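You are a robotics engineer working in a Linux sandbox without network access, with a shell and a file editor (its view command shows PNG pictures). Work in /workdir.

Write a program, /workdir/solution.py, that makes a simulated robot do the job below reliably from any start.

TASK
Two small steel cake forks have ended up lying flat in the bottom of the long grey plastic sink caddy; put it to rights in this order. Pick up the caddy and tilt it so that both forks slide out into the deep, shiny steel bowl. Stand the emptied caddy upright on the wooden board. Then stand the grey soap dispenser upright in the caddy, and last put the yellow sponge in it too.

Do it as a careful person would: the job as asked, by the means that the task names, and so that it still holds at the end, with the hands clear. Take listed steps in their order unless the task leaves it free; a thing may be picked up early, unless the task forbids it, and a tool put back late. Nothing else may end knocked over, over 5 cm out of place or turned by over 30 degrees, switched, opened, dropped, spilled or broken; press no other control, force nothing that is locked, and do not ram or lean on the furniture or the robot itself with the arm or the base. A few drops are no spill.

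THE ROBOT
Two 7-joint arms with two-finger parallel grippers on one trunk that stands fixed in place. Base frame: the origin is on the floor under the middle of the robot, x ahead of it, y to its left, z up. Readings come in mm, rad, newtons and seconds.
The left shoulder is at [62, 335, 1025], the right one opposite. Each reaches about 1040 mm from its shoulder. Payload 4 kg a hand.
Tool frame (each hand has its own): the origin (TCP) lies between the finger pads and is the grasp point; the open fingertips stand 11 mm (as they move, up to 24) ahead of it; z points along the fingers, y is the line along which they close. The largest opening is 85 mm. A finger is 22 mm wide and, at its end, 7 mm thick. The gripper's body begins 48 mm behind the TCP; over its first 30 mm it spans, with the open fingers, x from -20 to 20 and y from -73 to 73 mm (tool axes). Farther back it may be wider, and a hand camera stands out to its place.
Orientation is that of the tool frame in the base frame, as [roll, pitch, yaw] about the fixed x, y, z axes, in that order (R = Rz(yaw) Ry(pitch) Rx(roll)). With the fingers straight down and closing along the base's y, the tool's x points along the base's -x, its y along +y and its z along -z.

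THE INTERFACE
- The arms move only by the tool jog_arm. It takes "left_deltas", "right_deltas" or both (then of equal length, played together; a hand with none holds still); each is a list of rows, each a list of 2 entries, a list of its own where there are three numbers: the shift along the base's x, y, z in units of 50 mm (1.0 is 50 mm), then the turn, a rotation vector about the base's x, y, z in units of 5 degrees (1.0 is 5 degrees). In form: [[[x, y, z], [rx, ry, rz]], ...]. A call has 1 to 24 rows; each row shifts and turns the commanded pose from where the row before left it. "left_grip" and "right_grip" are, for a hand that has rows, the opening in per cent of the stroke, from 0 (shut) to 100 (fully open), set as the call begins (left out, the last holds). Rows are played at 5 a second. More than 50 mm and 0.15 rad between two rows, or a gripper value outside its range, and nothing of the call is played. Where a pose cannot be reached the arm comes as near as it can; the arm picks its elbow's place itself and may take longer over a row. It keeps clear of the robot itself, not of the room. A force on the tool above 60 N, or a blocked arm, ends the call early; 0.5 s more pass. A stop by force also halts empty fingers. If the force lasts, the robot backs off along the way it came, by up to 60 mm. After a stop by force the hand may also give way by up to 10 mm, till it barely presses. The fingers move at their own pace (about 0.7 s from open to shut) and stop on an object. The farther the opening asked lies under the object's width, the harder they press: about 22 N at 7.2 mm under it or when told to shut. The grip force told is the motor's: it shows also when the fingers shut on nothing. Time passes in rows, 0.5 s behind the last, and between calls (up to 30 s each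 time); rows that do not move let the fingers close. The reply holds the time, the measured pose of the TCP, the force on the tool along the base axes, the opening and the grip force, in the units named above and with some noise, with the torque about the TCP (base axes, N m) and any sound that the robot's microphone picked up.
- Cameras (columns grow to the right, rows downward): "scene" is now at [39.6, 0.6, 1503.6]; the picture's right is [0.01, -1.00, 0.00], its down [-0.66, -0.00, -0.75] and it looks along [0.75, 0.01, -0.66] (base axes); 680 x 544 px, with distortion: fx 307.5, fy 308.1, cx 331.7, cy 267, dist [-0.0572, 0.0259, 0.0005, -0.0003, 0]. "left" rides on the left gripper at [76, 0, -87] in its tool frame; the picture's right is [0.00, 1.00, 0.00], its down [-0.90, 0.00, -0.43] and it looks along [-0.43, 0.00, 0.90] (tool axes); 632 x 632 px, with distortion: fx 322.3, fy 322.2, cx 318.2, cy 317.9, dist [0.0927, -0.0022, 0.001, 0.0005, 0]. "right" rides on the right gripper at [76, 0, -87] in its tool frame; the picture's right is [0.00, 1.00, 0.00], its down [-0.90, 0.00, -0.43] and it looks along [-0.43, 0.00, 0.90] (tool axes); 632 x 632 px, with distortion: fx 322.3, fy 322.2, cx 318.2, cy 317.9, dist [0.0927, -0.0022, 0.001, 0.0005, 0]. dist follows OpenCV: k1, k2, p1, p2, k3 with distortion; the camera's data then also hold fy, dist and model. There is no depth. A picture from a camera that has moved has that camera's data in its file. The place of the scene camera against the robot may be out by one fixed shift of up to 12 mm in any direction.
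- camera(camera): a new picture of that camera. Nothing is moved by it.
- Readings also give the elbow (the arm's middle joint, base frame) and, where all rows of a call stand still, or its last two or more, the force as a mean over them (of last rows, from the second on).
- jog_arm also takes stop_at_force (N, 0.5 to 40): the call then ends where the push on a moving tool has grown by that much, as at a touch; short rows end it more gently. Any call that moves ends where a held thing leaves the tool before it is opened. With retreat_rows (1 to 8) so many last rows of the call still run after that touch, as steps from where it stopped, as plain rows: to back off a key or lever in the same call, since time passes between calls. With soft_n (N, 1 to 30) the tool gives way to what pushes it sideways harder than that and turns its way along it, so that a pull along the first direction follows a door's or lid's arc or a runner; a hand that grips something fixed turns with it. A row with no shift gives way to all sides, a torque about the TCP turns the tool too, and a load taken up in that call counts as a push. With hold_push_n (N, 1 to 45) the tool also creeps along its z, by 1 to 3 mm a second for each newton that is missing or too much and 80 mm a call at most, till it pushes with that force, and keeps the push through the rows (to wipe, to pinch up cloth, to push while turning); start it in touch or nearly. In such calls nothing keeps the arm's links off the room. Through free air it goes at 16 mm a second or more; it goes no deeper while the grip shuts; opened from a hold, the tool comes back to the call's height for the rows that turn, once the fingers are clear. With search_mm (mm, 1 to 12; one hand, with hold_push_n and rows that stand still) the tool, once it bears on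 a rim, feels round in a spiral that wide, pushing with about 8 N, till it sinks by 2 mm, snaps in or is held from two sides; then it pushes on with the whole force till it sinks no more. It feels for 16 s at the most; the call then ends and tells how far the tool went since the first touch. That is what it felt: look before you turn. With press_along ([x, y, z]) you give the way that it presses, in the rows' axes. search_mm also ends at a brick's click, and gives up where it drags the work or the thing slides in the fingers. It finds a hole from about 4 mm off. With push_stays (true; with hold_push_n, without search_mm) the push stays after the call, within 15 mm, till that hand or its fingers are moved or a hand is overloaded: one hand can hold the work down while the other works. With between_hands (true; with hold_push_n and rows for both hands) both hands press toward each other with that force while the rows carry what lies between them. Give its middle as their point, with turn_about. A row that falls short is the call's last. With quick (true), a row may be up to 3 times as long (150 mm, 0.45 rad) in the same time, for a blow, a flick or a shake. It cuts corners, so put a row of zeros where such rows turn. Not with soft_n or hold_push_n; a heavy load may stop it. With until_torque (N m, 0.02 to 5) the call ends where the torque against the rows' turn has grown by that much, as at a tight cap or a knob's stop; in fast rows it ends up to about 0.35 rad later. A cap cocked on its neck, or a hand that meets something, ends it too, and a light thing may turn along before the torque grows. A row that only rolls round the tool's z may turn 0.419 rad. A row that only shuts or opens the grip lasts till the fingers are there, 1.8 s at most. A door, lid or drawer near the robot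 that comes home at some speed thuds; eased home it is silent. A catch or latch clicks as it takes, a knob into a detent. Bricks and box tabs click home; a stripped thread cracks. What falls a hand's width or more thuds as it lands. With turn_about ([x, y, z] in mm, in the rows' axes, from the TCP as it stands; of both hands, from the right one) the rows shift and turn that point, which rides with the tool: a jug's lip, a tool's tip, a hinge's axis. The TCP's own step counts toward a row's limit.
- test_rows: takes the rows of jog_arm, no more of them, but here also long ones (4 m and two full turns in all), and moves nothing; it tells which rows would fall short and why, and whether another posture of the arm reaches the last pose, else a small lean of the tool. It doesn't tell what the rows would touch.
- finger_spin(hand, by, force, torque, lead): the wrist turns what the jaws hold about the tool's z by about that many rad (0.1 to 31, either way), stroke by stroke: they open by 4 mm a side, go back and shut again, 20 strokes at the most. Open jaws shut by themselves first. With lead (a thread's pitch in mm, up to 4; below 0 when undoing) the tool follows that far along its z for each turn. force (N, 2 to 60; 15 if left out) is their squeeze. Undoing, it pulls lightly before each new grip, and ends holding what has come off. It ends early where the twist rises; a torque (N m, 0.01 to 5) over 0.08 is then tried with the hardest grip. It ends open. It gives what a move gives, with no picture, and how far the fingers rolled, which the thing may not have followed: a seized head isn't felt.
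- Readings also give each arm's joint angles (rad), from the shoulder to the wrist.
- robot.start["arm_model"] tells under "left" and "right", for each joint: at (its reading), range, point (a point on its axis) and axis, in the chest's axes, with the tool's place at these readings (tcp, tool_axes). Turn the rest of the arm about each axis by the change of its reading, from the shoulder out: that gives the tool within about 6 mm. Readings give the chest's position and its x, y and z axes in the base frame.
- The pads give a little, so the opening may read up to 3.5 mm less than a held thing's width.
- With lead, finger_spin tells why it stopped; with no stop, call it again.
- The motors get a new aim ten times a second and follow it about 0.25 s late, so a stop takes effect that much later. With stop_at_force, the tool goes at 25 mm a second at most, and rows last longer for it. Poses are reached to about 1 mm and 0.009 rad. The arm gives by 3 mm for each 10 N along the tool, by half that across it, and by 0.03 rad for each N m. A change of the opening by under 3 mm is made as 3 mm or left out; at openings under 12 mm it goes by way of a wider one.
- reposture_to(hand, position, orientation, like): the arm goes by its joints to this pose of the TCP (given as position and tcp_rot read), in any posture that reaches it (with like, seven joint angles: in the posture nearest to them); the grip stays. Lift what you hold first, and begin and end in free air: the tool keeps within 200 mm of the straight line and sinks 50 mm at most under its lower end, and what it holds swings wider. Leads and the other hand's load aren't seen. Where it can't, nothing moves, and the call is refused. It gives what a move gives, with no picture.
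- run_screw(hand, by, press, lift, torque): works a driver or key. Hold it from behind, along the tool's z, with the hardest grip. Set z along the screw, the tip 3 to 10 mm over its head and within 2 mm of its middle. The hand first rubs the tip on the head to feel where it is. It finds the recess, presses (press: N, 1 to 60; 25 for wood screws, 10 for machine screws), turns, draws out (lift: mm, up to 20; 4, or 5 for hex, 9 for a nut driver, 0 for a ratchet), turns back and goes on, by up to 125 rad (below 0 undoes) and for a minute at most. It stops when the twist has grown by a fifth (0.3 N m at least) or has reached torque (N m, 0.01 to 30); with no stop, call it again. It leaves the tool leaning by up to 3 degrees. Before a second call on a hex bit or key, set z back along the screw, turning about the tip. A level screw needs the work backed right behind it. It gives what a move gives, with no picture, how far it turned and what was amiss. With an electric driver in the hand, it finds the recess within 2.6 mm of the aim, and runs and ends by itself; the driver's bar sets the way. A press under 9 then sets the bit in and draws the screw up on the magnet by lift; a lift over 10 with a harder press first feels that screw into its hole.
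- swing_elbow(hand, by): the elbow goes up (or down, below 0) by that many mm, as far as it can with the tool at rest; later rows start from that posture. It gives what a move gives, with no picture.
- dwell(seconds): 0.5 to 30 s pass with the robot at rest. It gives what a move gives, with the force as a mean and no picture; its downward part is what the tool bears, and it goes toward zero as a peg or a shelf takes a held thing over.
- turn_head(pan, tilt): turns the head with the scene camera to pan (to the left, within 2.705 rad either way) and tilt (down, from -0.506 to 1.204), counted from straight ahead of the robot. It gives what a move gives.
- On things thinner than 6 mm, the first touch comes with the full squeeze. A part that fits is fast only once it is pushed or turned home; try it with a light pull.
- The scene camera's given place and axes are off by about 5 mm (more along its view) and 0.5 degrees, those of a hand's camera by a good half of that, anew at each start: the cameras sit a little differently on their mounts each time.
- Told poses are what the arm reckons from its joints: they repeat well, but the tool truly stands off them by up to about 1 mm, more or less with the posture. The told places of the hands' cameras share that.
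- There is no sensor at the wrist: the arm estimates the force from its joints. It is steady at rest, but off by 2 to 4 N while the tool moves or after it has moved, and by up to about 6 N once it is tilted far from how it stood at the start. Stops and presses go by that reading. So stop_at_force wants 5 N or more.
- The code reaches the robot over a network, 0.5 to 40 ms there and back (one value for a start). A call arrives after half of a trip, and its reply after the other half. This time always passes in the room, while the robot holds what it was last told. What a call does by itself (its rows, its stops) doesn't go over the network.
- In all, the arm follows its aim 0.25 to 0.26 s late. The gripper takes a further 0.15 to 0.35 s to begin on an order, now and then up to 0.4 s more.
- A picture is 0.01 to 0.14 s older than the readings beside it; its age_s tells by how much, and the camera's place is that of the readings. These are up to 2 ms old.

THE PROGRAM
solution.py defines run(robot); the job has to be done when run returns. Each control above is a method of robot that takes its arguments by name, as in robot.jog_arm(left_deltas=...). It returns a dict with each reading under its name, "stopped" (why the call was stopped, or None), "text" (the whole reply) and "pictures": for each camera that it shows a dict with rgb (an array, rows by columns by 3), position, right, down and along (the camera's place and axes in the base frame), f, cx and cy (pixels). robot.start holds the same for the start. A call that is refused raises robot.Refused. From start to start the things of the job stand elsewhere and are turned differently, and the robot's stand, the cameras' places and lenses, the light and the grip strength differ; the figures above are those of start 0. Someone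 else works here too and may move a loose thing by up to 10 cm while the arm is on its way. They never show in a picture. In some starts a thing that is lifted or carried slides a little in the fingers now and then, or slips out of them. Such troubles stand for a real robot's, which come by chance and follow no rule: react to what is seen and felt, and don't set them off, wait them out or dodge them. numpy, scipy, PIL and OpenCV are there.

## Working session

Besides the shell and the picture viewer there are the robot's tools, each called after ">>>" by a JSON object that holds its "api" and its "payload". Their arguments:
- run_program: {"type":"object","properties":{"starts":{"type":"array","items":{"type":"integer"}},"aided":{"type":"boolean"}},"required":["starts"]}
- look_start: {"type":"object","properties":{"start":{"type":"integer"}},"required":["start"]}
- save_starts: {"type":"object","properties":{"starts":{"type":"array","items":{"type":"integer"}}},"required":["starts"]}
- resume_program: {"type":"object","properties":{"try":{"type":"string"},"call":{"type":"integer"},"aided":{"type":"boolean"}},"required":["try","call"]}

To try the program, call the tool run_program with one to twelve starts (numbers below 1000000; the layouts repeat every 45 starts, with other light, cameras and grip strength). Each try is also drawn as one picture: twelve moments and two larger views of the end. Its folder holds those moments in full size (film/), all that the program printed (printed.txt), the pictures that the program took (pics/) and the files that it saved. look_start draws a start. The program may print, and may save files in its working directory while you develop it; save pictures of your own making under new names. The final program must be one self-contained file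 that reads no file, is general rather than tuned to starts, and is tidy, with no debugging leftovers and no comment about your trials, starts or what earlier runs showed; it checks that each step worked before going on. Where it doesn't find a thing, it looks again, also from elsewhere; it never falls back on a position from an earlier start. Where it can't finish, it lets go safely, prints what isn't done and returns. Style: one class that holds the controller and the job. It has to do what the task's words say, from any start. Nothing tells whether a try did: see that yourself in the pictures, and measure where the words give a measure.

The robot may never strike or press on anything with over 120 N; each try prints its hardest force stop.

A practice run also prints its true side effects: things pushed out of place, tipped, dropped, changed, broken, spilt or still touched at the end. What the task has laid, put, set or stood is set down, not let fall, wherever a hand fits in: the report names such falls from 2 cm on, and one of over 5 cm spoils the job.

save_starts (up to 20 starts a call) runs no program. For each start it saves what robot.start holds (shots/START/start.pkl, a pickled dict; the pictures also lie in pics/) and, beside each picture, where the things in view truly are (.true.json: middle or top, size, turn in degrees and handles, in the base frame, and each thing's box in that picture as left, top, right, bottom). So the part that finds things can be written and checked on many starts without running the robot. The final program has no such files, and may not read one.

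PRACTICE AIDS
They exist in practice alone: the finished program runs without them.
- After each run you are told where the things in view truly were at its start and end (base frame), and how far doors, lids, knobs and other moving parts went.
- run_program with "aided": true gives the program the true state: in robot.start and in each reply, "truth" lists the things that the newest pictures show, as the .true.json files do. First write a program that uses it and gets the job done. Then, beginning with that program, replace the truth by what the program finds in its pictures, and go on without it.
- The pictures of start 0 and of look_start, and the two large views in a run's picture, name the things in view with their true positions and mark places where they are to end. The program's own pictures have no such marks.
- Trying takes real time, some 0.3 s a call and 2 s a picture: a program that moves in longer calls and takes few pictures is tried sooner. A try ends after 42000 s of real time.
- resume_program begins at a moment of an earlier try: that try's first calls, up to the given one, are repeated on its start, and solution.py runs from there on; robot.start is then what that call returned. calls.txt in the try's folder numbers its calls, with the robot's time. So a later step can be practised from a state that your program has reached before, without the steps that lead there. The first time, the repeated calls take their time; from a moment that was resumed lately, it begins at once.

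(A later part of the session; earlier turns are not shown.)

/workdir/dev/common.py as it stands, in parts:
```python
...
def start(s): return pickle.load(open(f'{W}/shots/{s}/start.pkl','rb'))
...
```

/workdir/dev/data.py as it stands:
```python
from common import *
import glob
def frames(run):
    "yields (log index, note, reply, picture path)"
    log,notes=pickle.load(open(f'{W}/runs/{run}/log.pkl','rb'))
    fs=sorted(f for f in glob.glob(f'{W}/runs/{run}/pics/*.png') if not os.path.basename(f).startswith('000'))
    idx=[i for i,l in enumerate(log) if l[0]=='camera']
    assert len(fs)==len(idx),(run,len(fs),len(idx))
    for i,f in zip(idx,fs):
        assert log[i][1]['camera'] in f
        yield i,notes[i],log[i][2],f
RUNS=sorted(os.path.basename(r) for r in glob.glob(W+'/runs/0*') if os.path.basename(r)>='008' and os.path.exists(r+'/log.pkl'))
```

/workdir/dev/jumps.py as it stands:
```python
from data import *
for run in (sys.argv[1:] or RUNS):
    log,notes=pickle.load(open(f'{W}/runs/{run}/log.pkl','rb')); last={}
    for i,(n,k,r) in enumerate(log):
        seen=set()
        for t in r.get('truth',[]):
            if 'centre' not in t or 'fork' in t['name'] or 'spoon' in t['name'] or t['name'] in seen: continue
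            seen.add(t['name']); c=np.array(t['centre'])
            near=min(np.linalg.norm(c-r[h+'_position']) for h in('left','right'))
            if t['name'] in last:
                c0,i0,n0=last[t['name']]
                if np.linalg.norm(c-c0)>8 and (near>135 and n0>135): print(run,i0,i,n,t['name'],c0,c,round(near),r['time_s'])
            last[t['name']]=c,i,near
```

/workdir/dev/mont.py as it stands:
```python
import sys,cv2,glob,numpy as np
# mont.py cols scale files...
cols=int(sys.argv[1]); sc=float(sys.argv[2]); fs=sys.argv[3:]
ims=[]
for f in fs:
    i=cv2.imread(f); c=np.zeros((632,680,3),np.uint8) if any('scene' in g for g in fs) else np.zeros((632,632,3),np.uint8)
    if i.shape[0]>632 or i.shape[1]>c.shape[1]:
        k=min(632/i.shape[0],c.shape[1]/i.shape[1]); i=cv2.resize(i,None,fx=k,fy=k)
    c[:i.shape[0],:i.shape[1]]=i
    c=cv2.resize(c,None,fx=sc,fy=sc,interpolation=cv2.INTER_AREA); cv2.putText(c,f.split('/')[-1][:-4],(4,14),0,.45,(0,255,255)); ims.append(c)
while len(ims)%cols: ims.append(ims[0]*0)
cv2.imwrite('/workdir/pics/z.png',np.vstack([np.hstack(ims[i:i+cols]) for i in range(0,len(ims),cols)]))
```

```bash
cd /workdir/dev && sed -i "s/        seen=set()/        seen=set()\n        if 'left_position' not in r: continue/" jumps.py && python3 jumps.py; python3 mont.py 4 0.55 ../shots/{0,1,3,4,8,12,16,22,25,30,31,34}/pics/000_scene.png
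```

```text
008_start0 13 23 reposture_to blue patterned glass [ 735. -424.  963.] [ 849. -311.  963.] 313 48.5
008_start0 24 26 jog_arm yoghurt tub [1048. -157. 1006.] [1048. -157.  972.] 326 50.5
008_start0 29 30 jog_arm yoghurt tub [1048. -157.  972.] [1048. -157. 1006.] 308 56.4
008_start0 30 44 jog_arm blue patterned glass [ 849. -311.  963.] [ 735. -424.  963.] 334 76.5
008_start0 61 62 reposture_to blue patterned glass [ 735. -424.  963.] [ 849. -311.  963.] 338 101.4
008_start0 72 73 jog_arm blue patterned glass [ 849. -311.  963.] [ 735. -424.  963.] 301 120.8
008_start0 55 84 reposture_to blue jam dish [ 694. -694. 1162.] [ 694. -694. 1180.] 367 137.3
008_start0 95 96 reposture_to blue patterned glass [ 735. -424.  963.] [ 849. -311.  963.] 197 155.0
008_start0 97 99 jog_arm yoghurt tub [1048. -157. 1006.] [1048. -157.  972.] 245 157.1
008_start0 99 101 jog_arm yoghurt tub [1048. -157.  972.] [1048. -157.  938.] 225 159.3
008_start0 103 104 jog_arm yoghurt tub [1048. -157.  938.] [1048. -157.  972.] 258 164.8
008_start0 104 105 jog_arm yoghurt tub [1048. -157.  972.] [1048. -157. 1006.] 278 166.3
008_start0 106 114 reposture_to blue patterned glass [ 849. -311.  963.] [ 735. -424.  963.] 240 184.7
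008_start0 114 115 reposture_to blue patterned glass [ 735. -424.  963.] [ 849. -311.  963.] 190 187.2
008_start0 116 118 jog_arm yoghurt tub [1048. -157. 1006.] [1048. -157.  972.] 243 190.2
008_start0 118 120 jog_arm yoghurt tub [1048. -157.  972.] [1048. -157.  938.] 224 192.5
008_start0 122 123 jog_arm yoghurt tub [1048. -157.  938.] [1048. -157.  972.] 252 197.9
008_start0 123 124 jog_arm yoghurt tub [1048. -157.  972.] [1048. -157. 1006.] 272 199.4
008_start0 125 126 reposture_to blue patterned glass [ 849. -311.  963.] [ 735. -424.  963.] 235 204.8
008_start0 133 134 reposture_to mug [ 784. -535. 1171.] [ 998. -431. 1184.] 423 220.3
008_start0 126 136 reposture_to blue patterned glass [ 735. -424.  963.] [ 849. -311.  963.] 262 225.0
008_start0 138 140 jog_arm yoghurt tub [1048. -157. 1006.] [1048. -157.  972.] 244 228.8
008_start0 140 142 jog_arm yoghurt tub [1048. -157.  972.] [1048. -157.  938.] 227 231.3
008_start0 144 145 jog_arm yoghurt tub [1048. -157.  938.] [1048. -157.  972.] 254 236.7
008_start0 145 146 jog_arm yoghurt tub [1048. -157.  972.] [1048. -157. 1006.] 269 239.0
008_start0 148 152 reposture_to mug [ 998. -431. 1184.] [ 784. -535. 1171.] 366 254.2
008_start0 151 152 reposture_to blue patterned glass [ 849. -311.  963.] [ 735. -424.  963.] 374 254.2
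008_start0 152 159 reposture_to blue patterned glass [ 735. -424.  963.] [ 849. -311.  963.] 210 264.0
008_start0 160 162 jog_arm yoghurt tub [1048. -157. 1006.] [1048. -157.  972.] 248 266.1
008_start0 162 164 jog_arm yoghurt tub [1048. -157.  972.] [1048. -157.  938.] 229 268.5
008_start0 166 167 jog_arm yoghurt tub [1048. -157.  938.] [1048. -157.  972.] 260 273.9
008_start0 167 168 jog_arm yoghurt tub [1048. -157.  972.] [1048. -157. 1006.] 279 275.4
008_start0 178 180 jog_arm yoghurt tub [1048. -157. 1006.] [1048. -157.  972.] 253 292.5
008_start0 180 182 jog_arm yoghurt tub [1048. -157.  972.] [1048. -157.  938.] 231 294.9
008_start0 184 185 jog_arm yoghurt tub [1048. -157.  938.] [1048. -157.  972.] 264 300.3
008_start0 185 186 jog_arm yoghurt tub [1048. -157.  972.] [1048. -157. 1006.] 283 301.8
008_start0 187 194 reposture_to blue patterned glass [ 849. -311.  963.] [ 735. -424.  963.] 368 315.6
008_start0 194 195 reposture_to blue patterned glass [ 735. -424.  963.] [ 849. -311.  963.] 345 319.1
008_start0 197 199 jog_arm yoghurt tub [1048. -157. 1006.] [1048. -157.  972.] 252 324.8
008_start0 199 201 jog_arm yoghurt tub [1048. -157.  972.] [1048. -157.  938.] 233 327.4
008_start0 203 204 jog_arm yoghurt tub [1048. -157.  938.] [1048. -157.  972.] 262 332.9
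008_start0 204 205 jog_arm yoghurt tub [1048. -157.  972.] [1048. -157. 1006.] 282 334.4
008_start0 206 207 reposture_to blue patterned glass [ 849. -311.  963.] [ 735. -424.  963.] 237 339.6
008_start1 25 27 jog_arm yoghurt tub [ 580. -852. 1006.] [ 580. -852.  938.] 286 45.2
008_start1 27 28 jog_arm yoghurt tub [ 580. -852.  938.] [ 580. -852.  972.] 287 47.1
008_start1 28 29 jog_arm yoghurt tub [ 580. -852.  972.] [ 580. -852. 1006.] 287 48.6
008_start1 14 43 jog_arm blue patterned glass [ 170. -820.  963.] [ 330. -820.  963.] 324 67.4
008_start1 43 44 jog_arm blue patterned glass [ 330. -820.  963.] [ 250. -820.  963.] 281 68.7
008_start1 52 53 jog_arm blue patterned glass [ 250. -820.  963.] [ 330. -820.  963.] 291 78.6
008_start1 53 54 reposture_to blue patterned glass [ 330. -820.  963.] [ 250. -820.  963.] 377 83.5
008_start1 56 76 jog_arm blue patterned glass [ 250. -820.  963.] [ 170. -820.  963.] 313 120.1
008_start1 90 101 reposture_to blue patterned glass [ 170. -820.  963.] [ 330. -820.  963.] 139 166.7
008_start1 102 104 jog_arm yoghurt tub [ 580. -852. 1006.] [ 580. -852.  972.] 223 168.6
008_start1 104 106 jog_arm yoghurt tub [ 580. -852.  972.] [ 580. -852.  938.] 224 170.9
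008_start1 108 109 jog_arm yoghurt tub [ 580. -852.  938.] [ 580. -852. 1006.] 224 176.2
008_start1 120 122 jog_arm yoghurt tub [ 580. -852. 1006.] [ 580. -852.  972.] 223 197.9
008_start1 122 124 jog_arm yoghurt tub [ 580. -852.  972.] [ 580. -852.  938.] 223 200.0
008_start1 126 127 jog_arm yoghurt tub [ 580. -852.  938.] [ 580. -852. 1006.] 223 205.2
008_start1 138 140 jog_arm yoghurt tub [ 580. -852. 1006.] [ 580. -852.  972.] 221 226.9
008_start1 140 142 jog_arm yoghurt tub [ 580. -852.  972.] [ 580. -852.  938.] 222 229.2
008_start1 144 145 jog_arm yoghurt tub [ 580. -852.  938.] [ 580. -852. 1006.] 223 234.3
008_start1 156 158 jog_arm yoghurt tub [ 580. -852. 1006.] [ 580. -852.  972.] 221 256.7
008_start1 158 160 jog_arm yoghurt tub [ 580. -852.  972.] [ 580. -852.  938.] 221 259.1
008_start1 162 163 jog_arm yoghurt tub [ 580. -852.  938.] [ 580. -852. 1006.] 221 264.4
008_start1 174 176 jog_arm yoghurt tub [ 580. -852. 1006.] [ 580. -852.  972.] 219 287.1
008_start1 176 178 jog_arm yoghurt tub [ 580. -852.  972.] [ 580. -852.  938.] 219 289.2
008_start1 180 181 jog_arm yoghurt tub [ 580. -852.  938.] [ 580. -852. 1006.] 220 294.5
008_start1 192 194 jog_arm yoghurt tub [ 580. -852. 1006.] [ 580. -852.  972.] 218 317.2
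008_start1 194 196 jog_arm yoghurt tub [ 580. -852.  972.] [ 580. -852.  938.] 218 319.6
008_start1 198 199 jog_arm yoghurt tub [ 580. -852.  938.] [ 580. -852. 1006.] 219 324.9
008_start16 9 12 reposture_to blue patterned glass [ 330. -820.  963.] [ 170. -820.  963.] 421 18.7
008_start16 12 19 reposture_to blue patterned glass [ 170. -820.  963.] [ 330. -820.  963.] 394 30.3
008_start16 24 26 jog_arm yoghurt tub [ 580. -852. 1006.] [ 580. -852.  938.] 322 39.1
008_start16 26 27 jog_arm yoghurt tub [ 580. -852.  938.] [ 580. -852.  972.] 321 41.0
008_start16 28 43 jog_arm blue patterned glass [ 330. -820.  963.] [ 170. -820.  963.] 323 66.4
008_start16 28 43 jog_arm yoghurt tub [ 580. -852.  972.] [ 580. -852. 1006.] 393 66.4
008_start16 44 49 jog_arm blue patterned glass [ 170. -820.  963.] [ 330. -820.  963.] 253 68.2
008_start16 49 50 jog_arm blue patterned glass [ 330. -820.  963.] [ 250. -820.  963.] 245 71.3
008_start16 50 51 jog_arm blue patterned glass [ 250. -820.  963.] [ 330. -820.  963.] 244 73.7
008_start16 53 54 reposture_to blue patterned glass [ 330. -820.  963.] [ 250. -820.  963.] 364 81.2
008_start16 71 73 jog_arm small steel mixing bowl [ 570. -364.  956.] [ 556. -365.  956.] 198 110.3
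008_start16 56 73 jog_arm blue patterned glass [ 250. -820.  963.] [ 330. -820.  963.] 357 110.3
008_start16 73 74 jog_arm blue patterned glass [ 330. -820.  963.] [ 250. -820.  963.] 274 112.8
008_start16 82 83 jog_arm blue patterned glass [ 250. -820.  963.] [ 330. -820.  963.] 336 122.5
008_start16 84 85 reposture_to blue patterned glass [ 330. -820.  963.] [ 250. -820.  963.] 355 126.0
008_start16 87 93 reposture_to blue patterned glass [ 250. -820.  963.] [ 330. -820.  963.] 413 135.3
008_start16 95 97 jog_arm yoghurt tub [ 580. -852. 1006.] [ 580. -852.  972.] 217 139.9
008_start16 97 99 jog_arm yoghurt tub [ 580. -852.  972.] [ 580. -852.  938.] 222 142.1
008_start16 101 102 jog_arm yoghurt tub [ 580. -852.  938.] [ 580. -852. 1006.] 214 147.6
008_start16 104 117 jog_arm yoghurt tub [ 580. -852. 1006.] [ 580. -852.  938.] 288 172.3
008_start16 119 120 jog_arm yoghurt tub [ 580. -852.  938.] [ 580. -852. 1006.] 289 178.0
008_start16 138 151 jog_arm yoghurt tub [ 580. -852. 1006.] [ 580. -852.  972.] 286 233.1
008_start16 151 153 jog_arm yoghurt tub [ 580. -852.  972.] [ 580. -852.  938.] 286 235.4
008_start16 155 156 jog_arm yoghurt tub [ 580. -852.  938.] [ 580. -852. 1006.] 286 240.7
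008_start16 156 169 jog_arm yoghurt tub [ 580. -852. 1006.] [ 580. -852.  972.] 285 264.2
008_start16 169 171 jog_arm yoghurt tub [ 580. -852.  972.] [ 580. -852.  938.] 286 266.3
008_start16 173 174 jog_arm yoghurt tub [ 580. -852.  938.] [ 580. -852. 1006.] 286 271.8
008_start19 13 23 reposture_to blue patterned glass [ 735. -424.  963.] [ 849. -311.  963.] 354 48.6
008_start19 24 26 jog_arm yoghurt tub [1048. -157. 1006.] [1048. -157.  972.] 267 50.7
008_start19 29 30 jog_arm yoghurt tub [1048. -157.  972.] [1048. -157. 1006.] 241 56.4
008_start19 24 45 jog_arm blue patterned glass [ 849. -311.  963.] [ 792. -368.  963.] 327 78.5
008_start19 45 46 jog_arm blue patterned glass [ 792. -368.  963.] [ 735. -424.  963.] 274 80.2
008_start19 64 65 reposture_to blue patterned glass [ 735. -424.  963.] [ 849. -311.  963.] 290 103.8
008_start19 65 77 jog_arm blue patterned glass [ 849. -311.  963.] [ 792. -368.  963.] 322 126.1
008_start19 85 86 jog_arm blue patterned glass [ 792. -368.  963.] [ 735. -424.  963.] 337 138.3
008_start19 96 97 reposture_to blue patterned glass [ 735. -424.  963.] [ 792. -368.  963.] 244 154.8
008_start19 99 101 jog_arm yoghurt tub [1048. -157. 1006.] [1048. -157.  972.] 246 158.3
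008_start19 101 103 jog_arm yoghurt tub [1048. -157.  972.] [1048. -157.  938.] 224 160.7
008_start19 114 115 jog_arm yoghurt tub [1048. -157.  938.] [1048. -157.  972.] 257 185.1
008_start19 115 116 jog_arm yoghurt tub [1048. -157.  972.] [1048. -157. 1006.] 277 186.6
008_start19 117 118 reposture_to blue patterned glass [ 849. -311.  963.] [ 735. -424.  963.] 293 190.9
008_start19 125 126 reposture_to blue patterned glass [ 735. -424.  963.] [ 849. -311.  963.] 174 205.3
008_start19 127 129 jog_arm yoghurt tub [1048. -157. 1006.] [1048. -157.  972.] 274 207.4
008_start19 129 131 jog_arm yoghurt tub [1048. -157.  972.] [1048. -157.  938.] 261 209.6
008_start19 133 134 jog_arm yoghurt tub [1048. -157.  938.] [1048. -157.  972.] 280 215.0
008_start19 134 135 jog_arm yoghurt tub [1048. -157.  972.] [1048. -157. 1006.] 299 216.6
008_start19 136 137 reposture_to blue patterned glass [ 849. -311.  963.] [ 735. -424.  963.] 246 221.7
008_start19 144 145 reposture_to blue patterned glass [ 735. -424.  963.] [ 849. -311.  963.] 295 238.2
008_start19 147 149 jog_arm yoghurt tub [1048. -157. 1006.] [1048. -157.  972.] 274 242.7
008_start19 149 151 jog_arm yoghurt tub [1048. -157.  972.] [1048. -157.  938.] 263 244.9
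008_start19 153 154 jog_arm yoghurt tub [1048. -157.  938.] [1048. -157.  972.] 283 250.3
008_start19 154 155 jog_arm yoghurt tub [1048. -157.  972.] [1048. -157. 1006.] 301 252.1
008_start19 156 157 reposture_to blue patterned glass [ 849. -311.  963.] [ 735. -424.  963.] 244 257.1
008_start19 164 165 reposture_to blue patterned glass [ 735. -424.  963.] [ 849. -311.  963.] 366 272.1
008_start19 167 169 jog_arm yoghurt tub [1048. -157. 1006.] [1048. -157.  972.] 274 277.7
008_start19 169 171 jog_arm yoghurt tub [1048. -157.  972.] [1048. -157.  938.] 264 280.2
008_start19 173 174 jog_arm yoghurt tub [1048. -157.  938.] [1048. -157.  972.] 282 285.6
008_start19 174 175 jog_arm yoghurt tub [1048. -157.  972.] [1048. -157. 1006.] 301 287.1
008_start19 176 177 reposture_to blue patterned glass [ 849. -311.  963.] [ 735. -424.  963.] 249 292.1
008_start19 177 186 reposture_to blue patterned glass [ 735. -424.  963.] [ 849. -311.  963.] 266 309.4
008_start19 188 190 jog_arm yoghurt tub [1048. -157. 1006.] [1048. -157.  972.] 278 313.5
008_start19 190 192 jog_arm yoghurt tub [1048. -157.  972.] [1048. -157.  938.] 266 315.6
008_start19 194 195 jog_arm yoghurt tub [1048. -157.  938.] [1048. -157. 1006.] 285 320.8
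008_start19 197 198 reposture_to blue patterned glass [ 849. -311.  963.] [ 735. -424.  963.] 247 327.4
008_start19 205 206 reposture_to blue patterned glass [ 735. -424.  963.] [ 792. -368.  963.] 247 343.0
008_start19 206 207 reposture_to blue patterned glass [ 792. -368.  963.] [ 849. -311.  963.] 176 345.8
008_start19 208 210 jog_arm yoghurt tub [1048. -157. 1006.] [1048. -157.  972.] 278 347.7
008_start19 210 212 jog_arm yoghurt tub [1048. -157.  972.] [1048. -157.  938.] 266 349.9
008_start19 214 215 jog_arm yoghurt tub [1048. -157.  938.] [1048. -157.  972.] 285 355.3
008_start19 215 216 jog_arm yoghurt tub [1048. -157.  972.] [1048. -157. 1006.] 303 356.8
008_start19 217 218 reposture_to blue patterned glass [ 849. -311.  963.] [ 735. -424.  963.] 246 361.8
008_start30 14 22 reposture_to blue patterned glass [ 220. -820.  963.] [ 380. -820.  963.] 374 39.3
008_start30 26 28 jog_arm yoghurt tub [ 630. -852.  972.] [ 630. -852.  938.] 234 45.8
008_start30 30 45 jog_arm yoghurt tub [ 630. -852.  938.] [ 630. -852. 1006.] 401 72.2
008_start30 46 51 jog_arm blue patterned glass [ 380. -820.  963.] [ 300. -820.  963.] 232 74.2
008_start30 54 55 jog_arm blue patterned glass [ 300. -820.  963.] [ 380. -820.  963.] 237 83.4
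008_start30 55 56 reposture_to blue patterned glass [ 380. -820.  963.] [ 300. -820.  963.] 344 89.2
008_start30 56 58 jog_arm blue patterned glass [ 300. -820.  963.] [ 220. -820.  963.] 347 91.6
008_start30 58 74 jog_arm blue patterned glass [ 220. -820.  963.] [ 380. -820.  963.] 284 115.6
008_start30 74 75 jog_arm blue patterned glass [ 380. -820.  963.] [ 220. -820.  963.] 232 117.5
008_start30 83 84 jog_arm blue patterned glass [ 220. -820.  963.] [ 300. -820.  963.] 256 129.6
008_start30 87 93 reposture_to blue patterned glass [ 300. -820.  963.] [ 380. -820.  963.] 418 145.8
008_start30 95 97 jog_arm yoghurt tub [ 630. -852. 1006.] [ 630. -852.  972.] 223 153.2
008_start30 97 99 jog_arm yoghurt tub [ 630. -852.  972.] [ 630. -852.  938.] 223 155.6
008_start30 101 102 jog_arm yoghurt tub [ 630. -852.  938.] [ 630. -852. 1006.] 224 161.2
008_start30 113 115 jog_arm yoghurt tub [ 630. -852. 1006.] [ 630. -852.  972.] 223 186.2
008_start30 115 117 jog_arm yoghurt tub [ 630. -852.  972.] [ 630. -852.  938.] 224 188.4
008_start30 119 120 jog_arm yoghurt tub [ 630. -852.  938.] [ 630. -852. 1006.] 224 194.0
008_start30 131 133 jog_arm yoghurt tub [ 630. -852. 1006.] [ 630. -852.  972.] 230 219.6
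008_start30 133 135 jog_arm yoghurt tub [ 630. -852.  972.] [ 630. -852.  938.] 235 221.8
008_start30 137 138 jog_arm yoghurt tub [ 630. -852.  938.] [ 630. -852. 1006.] 228 226.9
< truncated lines 162-348 >
...6 48 jog_arm yoghurt tub [1048. -157. 1006.] [1048. -157.  938.] 322 81.8
010_start13 48 49 jog_arm yoghurt tub [1048. -157.  938.] [1048. -157.  972.] 323 83.7
010_start13 49 50 jog_arm yoghurt tub [1048. -157.  972.] [1048. -157. 1006.] 323 85.2
010_start13 65 66 jog_arm blue patterned glass [ 849. -311.  963.] [ 735. -424.  963.] 321 111.0
010_start13 81 101 jog_arm blue patterned glass [ 735. -424.  963.] [ 849. -311.  963.] 322 170.4
010_start13 109 110 jog_arm blue patterned glass [ 849. -311.  963.] [ 792. -368.  963.] 335 183.0
010_start13 111 112 reposture_to blue patterned glass [ 792. -368.  963.] [ 735. -424.  963.] 295 186.5
010_start13 112 114 reposture_to blue patterned glass [ 735. -424.  963.] [ 792. -368.  963.] 335 188.2
010_start13 119 122 reposture_to blue patterned glass [ 792. -368.  963.] [ 849. -311.  963.] 291 199.2
010_start13 124 126 jog_arm yoghurt tub [1048. -157. 1006.] [1048. -157.  972.] 238 203.3
010_start13 126 128 jog_arm yoghurt tub [1048. -157.  972.] [1048. -157.  938.] 223 205.6
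010_start13 129 130 jog_arm yoghurt tub [1048. -157.  938.] [1048. -157.  972.] 224 209.2
010_start13 140 141 jog_arm blue patterned glass [ 792. -368.  963.] [ 735. -424.  963.] 294 225.1
010_start13 141 142 reposture_to blue patterned glass [ 735. -424.  963.] [ 792. -368.  963.] 354 226.9
010_start15 24 25 reposture_to blue patterned glass [ 735. -424.  963.] [ 792. -368.  963.] 303 52.7
010_start15 25 26 reposture_to mug [ 784. -535. 1171.] [ 998. -431. 1184.] 266 55.5
010_start15 25 26 reposture_to blue patterned glass [ 792. -368.  963.] [ 849. -311.  963.] 270 55.5
010_start15 28 30 jog_arm yoghurt tub [1048. -157. 1006.] [1048. -157.  972.] 158 60.2
010_start15 33 34 jog_arm yoghurt tub [1048. -157.  972.] [1048. -157. 1006.] 139 65.7
010_start15 34 49 jog_arm blue patterned glass [ 849. -311.  963.] [ 792. -368.  963.] 289 87.9
010_start15 26 49 jog_arm mug [ 998. -431. 1184.] [ 784. -535. 1171.] 332 87.9
010_start15 49 50 jog_arm blue patterned glass [ 792. -368.  963.] [ 735. -424.  963.] 199 89.7
010_start15 65 85 jog_arm blue patterned glass [ 735. -424.  963.] [ 792. -368.  963.] 316 147.3
010_start15 95 96 reposture_to blue patterned glass [ 792. -368.  963.] [ 735. -424.  963.] 334 162.8
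010_start15 96 98 reposture_to blue patterned glass [ 735. -424.  963.] [ 792. -368.  963.] 369 165.7
010_start15 103 104 reposture_to blue patterned glass [ 792. -368.  963.] [ 735. -424.  963.] 216 174.3
010_start15 104 105 reposture_to blue patterned glass [ 735. -424.  963.] [ 849. -311.  963.] 162 177.4
010_start15 106 108 jog_arm yoghurt tub [1048. -157. 1006.] [1048. -157.  972.] 236 179.5
010_start15 108 110 jog_arm yoghurt tub [1048. -157.  972.] [1048. -157.  938.] 223 181.9
010_start15 111 112 jog_arm yoghurt tub [1048. -157.  938.] [1048. -157.  972.] 224 185.6
010_start15 126 127 reposture_to blue patterned glass [ 735. -424.  963.] [ 792. -368.  963.] 369 209.0
010_start15 132 133 reposture_to blue patterned glass [ 792. -368.  963.] [ 849. -311.  963.] 399 215.9
010_start18 26 28 jog_arm yoghurt tub [1048. -157. 1006.] [1048. -157.  972.] 310 55.2
010_start18 28 30 jog_arm small steel mixing bowl [679. 126. 956.] [686. 121. 960.] 167 57.4
010_start18 31 32 jog_arm small steel mixing bowl [686. 121. 960.] [679. 126. 956.] 143 60.4
010_start18 31 32 jog_arm yoghurt tub [1048. -157.  972.] [1048. -157. 1006.] 345 60.4
010_start18 43 45 jog_arm yoghurt tub [1048. -157. 1006.] [1048. -157.  972.] 310 79.9
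010_start18 45 47 jog_arm small steel mixing bowl [679. 126. 956.] [685. 122. 960.] 167 82.0
010_start18 48 49 jog_arm small steel mixing bowl [685. 122. 960.] [679. 127. 956.] 143 85.0
010_start18 48 49 jog_arm yoghurt tub [1048. -157.  972.] [1048. -157. 1006.] 345 85.0
010_start18 61 63 jog_arm yoghurt tub [1048. -157. 1006.] [1048. -157.  972.] 310 107.8
010_start18 63 65 jog_arm small steel mixing bowl [679. 127. 956.] [686. 123. 960.] 166 109.9
010_start18 66 67 jog_arm small steel mixing bowl [686. 123. 960.] [680. 127. 956.] 141 112.9
010_start18 66 67 jog_arm yoghurt tub [1048. -157.  972.] [1048. -157. 1006.] 346 112.9
010_start18 78 80 jog_arm yoghurt tub [1048. -157. 1006.] [1048. -157.  972.] 310 132.4
010_start18 80 82 jog_arm small steel mixing bowl [680. 127. 956.] [688. 122. 961.] 167 134.8
010_start18 83 84 jog_arm small steel mixing bowl [688. 122. 961.] [680. 128. 956.] 141 138.0
010_start18 83 84 jog_arm yoghurt tub [1048. -157.  972.] [1048. -157. 1006.] 346 138.0
010_start18 96 98 jog_arm yoghurt tub [1048. -157. 1006.] [1048. -157.  972.] 310 157.9
010_start18 98 100 jog_arm small steel mixing bowl [680. 128. 956.] [687. 123. 961.] 167 160.2
010_start18 101 102 jog_arm small steel mixing bowl [687. 123. 961.] [680. 128. 956.] 142 163.3
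010_start18 101 102 jog_arm yoghurt tub [1048. -157.  972.] [1048. -157. 1006.] 345 163.3
010_start18 114 116 jog_arm yoghurt tub [1048. -157. 1006.] [1048. -157.  972.] 310 184.3
010_start18 119 120 jog_arm small steel mixing bowl [685. 124. 960.] [680. 129. 956.] 143 189.5
010_start18 119 120 jog_arm yoghurt tub [1048. -157.  972.] [1048. -157. 1006.] 345 189.5
010_start18 131 133 jog_arm yoghurt tub [1048. -157. 1006.] [1048. -157.  972.] 311 209.1
010_start18 133 135 jog_arm small steel mixing bowl [680. 129. 956.] [688. 123. 961.] 167 211.4
010_start18 136 137 jog_arm small steel mixing bowl [688. 123. 961.] [680. 129. 956.] 142 214.5
010_start18 136 137 jog_arm yoghurt tub [1048. -157.  972.] [1048. -157. 1006.] 345 214.5
010_start18 148 150 jog_arm yoghurt tub [1048. -157. 1006.] [1048. -157.  972.] 310 233.4
010_start18 150 152 jog_arm small steel mixing bowl [680. 129. 956.] [687. 123. 961.] 167 235.5
010_start18 153 154 jog_arm small steel mixing bowl [687. 124. 961.] [680. 129. 956.] 143 238.5
010_start18 153 154 jog_arm yoghurt tub [1048. -157.  972.] [1048. -157. 1006.] 345 238.5
010_start2 22 23 reposture_to blue patterned glass [ 735. -424.  963.] [ 849. -311.  963.] 259 51.5
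010_start2 26 28 jog_arm yoghurt tub [1048. -157. 1006.] [1048. -157.  938.] 302 56.5
010_start2 28 29 jog_arm yoghurt tub [1048. -157.  938.] [1048. -157.  972.] 303 58.4
010_start2 30 32 jog_arm yoghurt tub [1048. -157.  972.] [1048. -157. 1006.] 353 62.6
010_start2 33 34 reposture_to blue patterned glass [ 849. -311.  963.] [ 735. -424.  963.] 328 67.1
010_start2 40 41 reposture_to blue patterned glass [ 735. -424.  963.] [ 849. -311.  963.] 278 78.3
010_start2 33 46 jog_arm yoghurt tub [1048. -157. 1006.] [1048. -157.  938.] 377 82.6
010_start2 46 47 jog_arm yoghurt tub [1048. -157.  938.] [1048. -157.  972.] 378 84.5
010_start2 50 63 jog_arm blue patterned glass [ 849. -311.  963.] [ 792. -368.  963.] 379 110.8
010_start2 63 64 jog_arm blue patterned glass [ 792. -368.  963.] [ 735. -424.  963.] 314 113.5
010_start2 78 97 jog_arm blue patterned glass [ 735. -424.  963.] [ 849. -311.  963.] 395 171.0
010_start2 48 97 jog_arm yoghurt tub [1048. -157.  972.] [1048. -157. 1006.] 406 171.0
010_start2 97 98 jog_arm blue patterned glass [ 849. -311.  963.] [ 792. -368.  963.] 308 173.9
010_start2 106 107 jog_arm blue patterned glass [ 792. -368.  963.] [ 735. -424.  963.] 338 186.4
010_start2 115 116 reposture_to blue patterned glass [ 735. -424.  963.] [ 792. -368.  963.] 247 199.4
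010_start2 97 120 jog_arm yoghurt tub [1048. -157. 1006.] [1048. -157.  972.] 251 203.3
010_start2 120 122 jog_arm yoghurt tub [1048. -157.  972.] [1048. -157.  938.] 224 205.4
010_start2 123 124 jog_arm yoghurt tub [1048. -157.  938.] [1048. -157.  972.] 224 209.1
010_start2 135 136 jog_arm blue patterned glass [ 792. -368.  963.] [ 735. -424.  963.] 193 228.8
010_start2 145 146 reposture_to blue patterned glass [ 735. -424.  963.] [ 792. -368.  963.] 347 243.3
010_start2 146 147 reposture_to blue patterned glass [ 792. -368.  963.] [ 849. -311.  963.] 439 245.5
010_start34 29 31 jog_arm yoghurt tub [ 430. -852. 1006.] [ 430. -852.  938.] 302 53.3
010_start34 31 32 jog_arm yoghurt tub [ 430. -852.  938.] [ 430. -852.  972.] 304 55.2
010_start34 32 33 jog_arm yoghurt tub [ 430. -852.  972.] [ 430. -852. 1006.] 304 56.7
010_start34 49 54 jog_arm blue patterned glass [ 180. -820.  963.] [ 100. -820.  963.] 215 80.5
010_start34 61 62 reposture_to blue patterned glass [ 100. -820.  963.] [ 180. -820.  963.] 375 97.4
010_start34 62 86 jog_arm blue patterned glass [ 180. -820.  963.] [  20. -820.  963.] 223 131.4
010_start34 81 86 jog_arm mug [  201. -1010.  1184.] [ -24. -932. 1171.] 272 131.4
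010_start34 89 90 jog_arm blue patterned glass [  20. -820.  963.] [ 100. -820.  963.] 183 142.7
010_start34 94 106 reposture_to blue patterned glass [ 100. -820.  963.] [ 180. -820.  963.] 167 167.7
010_start34 107 109 jog_arm yoghurt tub [ 430. -852. 1006.] [ 430. -852.  972.] 233 169.5
010_start34 109 111 jog_arm yoghurt tub [ 430. -852.  972.] [ 430. -852.  938.] 223 171.8
010_start34 112 113 jog_arm yoghurt tub [ 430. -852.  938.] [ 430. -852.  972.] 223 175.2
010_start5 22 23 reposture_to blue patterned glass [ 735. -424.  963.] [ 849. -311.  963.] 299 52.1
010_start5 22 23 reposture_to mug [ 784. -535. 1171.] [ 998. -431. 1184.] 319 52.1
010_start5 27 29 jog_arm yoghurt tub [1048. -157. 1006.] [1048. -157.  972.] 180 61.4
010_start5 32 33 jog_arm yoghurt tub [1048. -157.  972.] [1048. -157. 1006.] 162 67.3
010_start5 43 44 jog_arm blue dessert plate [1163. -230. 1207.] [1163. -230. 1165.] 333 86.0
010_start5 47 48 jog_arm yoghurt tub [1048. -157. 1006.] [1048. -157.  972.] 204 96.2
010_start5 50 51 jog_arm yoghurt tub [1048. -157.  972.] [1048. -157. 1006.] 274 102.3
010_start5 54 55 reposture_to blue patterned glass [ 849. -311.  963.] [ 735. -424.  963.] 356 112.2
010_start5 54 55 reposture_to mug [ 998. -431. 1184.] [ 841. -595. 1191.] 392 112.2
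010_start5 55 65 reposture_to mug [ 841. -595. 1191.] [ 998. -431. 1184.] 422 130.2
010_start5 55 65 reposture_to blue patterned glass [ 735. -424.  963.] [ 849. -311.  963.] 422 130.2
010_start5 69 71 jog_arm yoghurt tub [1048. -157. 1006.] [1048. -157.  972.] 231 139.6
010_start5 74 75 jog_arm yoghurt tub [1048. -157.  972.] [1048. -157. 1006.] 205 145.2
010_start5 75 89 jog_arm blue patterned glass [ 849. -311.  963.] [ 792. -368.  963.] 432 165.4
010_start5 89 90 jog_arm blue patterned glass [ 792. -368.  963.] [ 735. -424.  963.] 302 168.5
010_start5 66 90 jog_arm mug [ 998. -431. 1184.] [ 784. -535. 1171.] 335 168.5
010_start5 104 105 reposture_to blue patterned glass [ 735. -424.  963.] [ 792. -368.  963.] 375 193.6
010_start5 105 125 jog_arm blue patterned glass [ 792. -368.  963.] [ 849. -311.  963.] 348 230.8
010_start5 144 145 reposture_to blue patterned glass [ 849. -311.  963.] [ 735. -424.  963.] 212 262.5
010_start5 145 146 reposture_to blue patterned glass [ 735. -424.  963.] [ 849. -311.  963.] 162 265.3
010_start5 147 149 jog_arm yoghurt tub [1048. -157. 1006.] [1048. -157.  972.] 236 267.4
010_start5 149 151 jog_arm yoghurt tub [1048. -157.  972.] [1048. -157.  938.] 224 269.8
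010_start5 152 153 jog_arm yoghurt tub [1048. -157.  938.] [1048. -157.  972.] 224 273.4
010_start5 161 162 jog_arm blue patterned glass [ 792. -368.  963.] [ 735. -424.  963.] 232 287.4
010_start5 162 163 jog_arm blue patterned glass [ 735. -424.  963.] [ 792. -368.  963.] 234 289.4
010_start5 164 165 jog_arm blue patterned glass [ 792. -368.  963.] [ 735. -424.  963.] 281 293.1
010_start5 165 166 reposture_to blue patterned glass [ 735. -424.  963.] [ 849. -311.  963.] 337 296.2
010_start7 22 23 reposture_to blue patterned glass [ 735. -424.  963.] [ 849. -311.  963.] 325 50.8
010_start7 26 28 jog_arm yoghurt tub [1048. -157. 1006.] [1048. -157.  938.] 348 55.0
010_start7 28 29 jog_arm yoghurt tub [1048. -157.  938.] [1048. -157.  972.] 348 56.9
010_start7 30 32 jog_arm yoghurt tub [1048. -157.  972.] [1048. -157. 1006.] 406 64.3
010_start7 32 45 jog_arm blue patterned glass [ 849. -311.  963.] [ 792. -368.  963.] 347 82.0
010_start7 45 46 jog_arm blue patterned glass [ 792. -368.  963.] [ 735. -424.  963.] 249 85.0
010_start7 59 78 jog_arm blue patterned glass [ 735. -424.  963.] [ 849. -311.  963.] 296 134.4
010_start7 78 79 jog_arm blue patterned glass [ 849. -311.  963.] [ 735. -424.  963.] 235 136.5
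010_start7 95 96 reposture_to blue patterned glass [ 735. -424.  963.] [ 849. -311.  963.] 233 161.9
010_start7 97 98 reposture_to yoghurt tub [1048. -157. 1006.] [1048. -157.  972.] 289 167.4
010_start7 98 99 reposture_to yoghurt tub [1048. -157.  972.] [1048. -157. 1006.] 272 170.0
010_start7 100 102 jog_arm yoghurt tub [1048. -157. 1006.] [1048. -157.  972.] 242 172.0
010_start7 102 104 jog_arm yoghurt tub [1048. -157.  972.] [1048. -157.  938.] 224 174.3
010_start7 105 106 jog_arm yoghurt tub [1048. -157.  938.] [1048. -157.  972.] 223 178.4
010_start76 22 24 jog_arm yoghurt tub [ 530. -852. 1006.] [ 530. -852.  938.] 281 39.4
010_start76 24 25 jog_arm yoghurt tub [ 530. -852.  938.] [ 530. -852.  972.] 282 41.4
010_start76 11 41 jog_arm blue patterned glass [ 120. -820.  963.] [ 280. -820.  963.] 345 64.0
010_start76 73 78 jog_arm blue patterned glass [ 280. -820.  963.] [ 120. -820.  963.] 390 115.3
010_start76 82 94 reposture_to blue patterned glass [ 120. -820.  963.] [ 280. -820.  963.] 168 143.1
010_start76 26 94 reposture_to yoghurt tub [ 530. -852.  972.] [ 530. -852. 1006.] 250 143.1
010_start76 95 97 jog_arm yoghurt tub [ 530. -852. 1006.] [ 530. -852.  972.] 234 145.2
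010_start76 97 99 jog_arm yoghurt tub [ 530. -852.  972.] [ 530. -852.  938.] 224 147.3
010_start76 100 101 jog_arm yoghurt tub [ 530. -852.  938.] [ 530. -852.  972.] 223 151.7
010_start76 113 114 reposture_to blue patterned glass [ 280. -820.  963.] [ 200. -820.  963.] 340 172.7
010_start9 25 27 jog_arm yoghurt tub [1048. -157. 1006.] [1048. -157.  972.] 321 53.9
010_start9 27 29 jog_arm yoghurt tub [1048. -157.  972.] [1048. -157.  938.] 299 56.2
010_start9 29 30 jog_arm yoghurt tub [1048. -157.  938.] [1048. -157.  972.] 300 58.0
010_start9 13 46 jog_arm blue patterned glass [ 735. -424.  963.] [ 849. -311.  963.] 418 83.2
010_start9 46 47 jog_arm blue patterned glass [ 849. -311.  963.] [ 792. -368.  963.] 340 85.1
010_start9 56 57 jog_arm blue patterned glass [ 792. -368.  963.] [ 849. -311.  963.] 356 98.9
010_start9 57 58 reposture_to blue patterned glass [ 849. -311.  963.] [ 792. -368.  963.] 425 102.0
010_start9 31 79 jog_arm yoghurt tub [1048. -157.  972.] [1048. -157. 1006.] 398 137.0
010_start9 60 80 jog_arm blue patterned glass [ 792. -368.  963.] [ 735. -424.  963.] 262 140.7
010_start9 101 102 reposture_to blue patterned glass [ 735. -424.  963.] [ 849. -311.  963.] 196 172.7
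010_start9 103 105 jog_arm yoghurt tub [1048. -157. 1006.] [1048. -157.  972.] 246 176.3
010_start9 105 107 jog_arm yoghurt tub [1048. -157.  972.] [1048. -157.  938.] 224 179.4
010_start9 108 109 jog_arm yoghurt tub [1048. -157.  938.] [1048. -157.  972.] 224 183.1
010_start9 120 121 reposture_to blue patterned glass [ 792. -368.  963.] [ 735. -424.  963.] 423 201.4
```

View /workdir/pics/z.png

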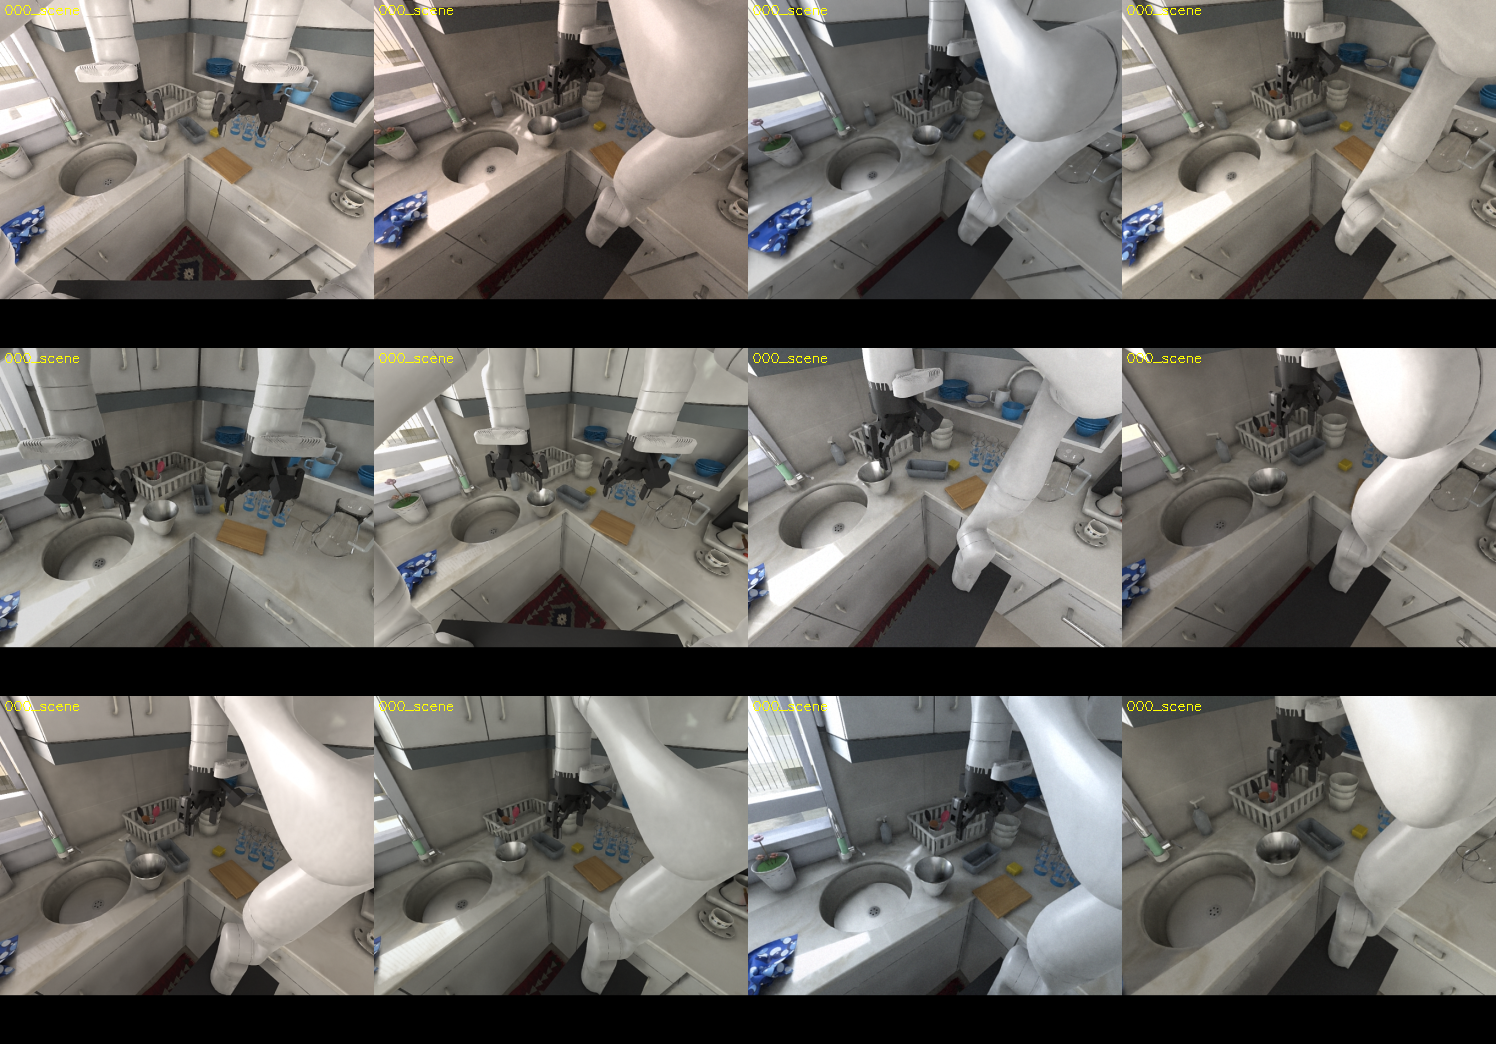

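```bash
cd /workdir/dev && sed -i "s/'fork' in t\['name'\] or 'spoon' in t\['name'\]/t['name'] not in ('sink caddy','small steel mixing bowl','sandwich board','dish sponge','washing-up liquid dispenser')/" jumps.py && python3 jumps.py | grep -v 010_start18 | head -20; python3 - <<'E'
from common import *
s=start(0); print({k:(type(v).__name__ if k=='rgb' else v) for k,v in s['pictures']['left'].items()})
E
```

```text
008_start16 71 73 jog_arm small steel mixing bowl [ 570. -364.  956.] [ 556. -365.  956.] 198 110.3
{'position': array([ 281.6,  113.9, 1358.4]), 'right': array([ 2.0e-04,  1.0e+00, -1.3e-03]), 'down': array([9.022e-01, 4.000e-04, 4.314e-01]), 'along': array([ 0.4314, -0.0012, -0.9022]), 'f': 322.3, 'cx': 318.2, 'cy': 317.9, 'fy': 322.2, 'dist': array([ 0.0927, -0.0022,  0.001 ,  0.0005,  0.    ]), 'model': 'radial', 'age_s': 0.03, 'rgb': 'ndarray'}
```

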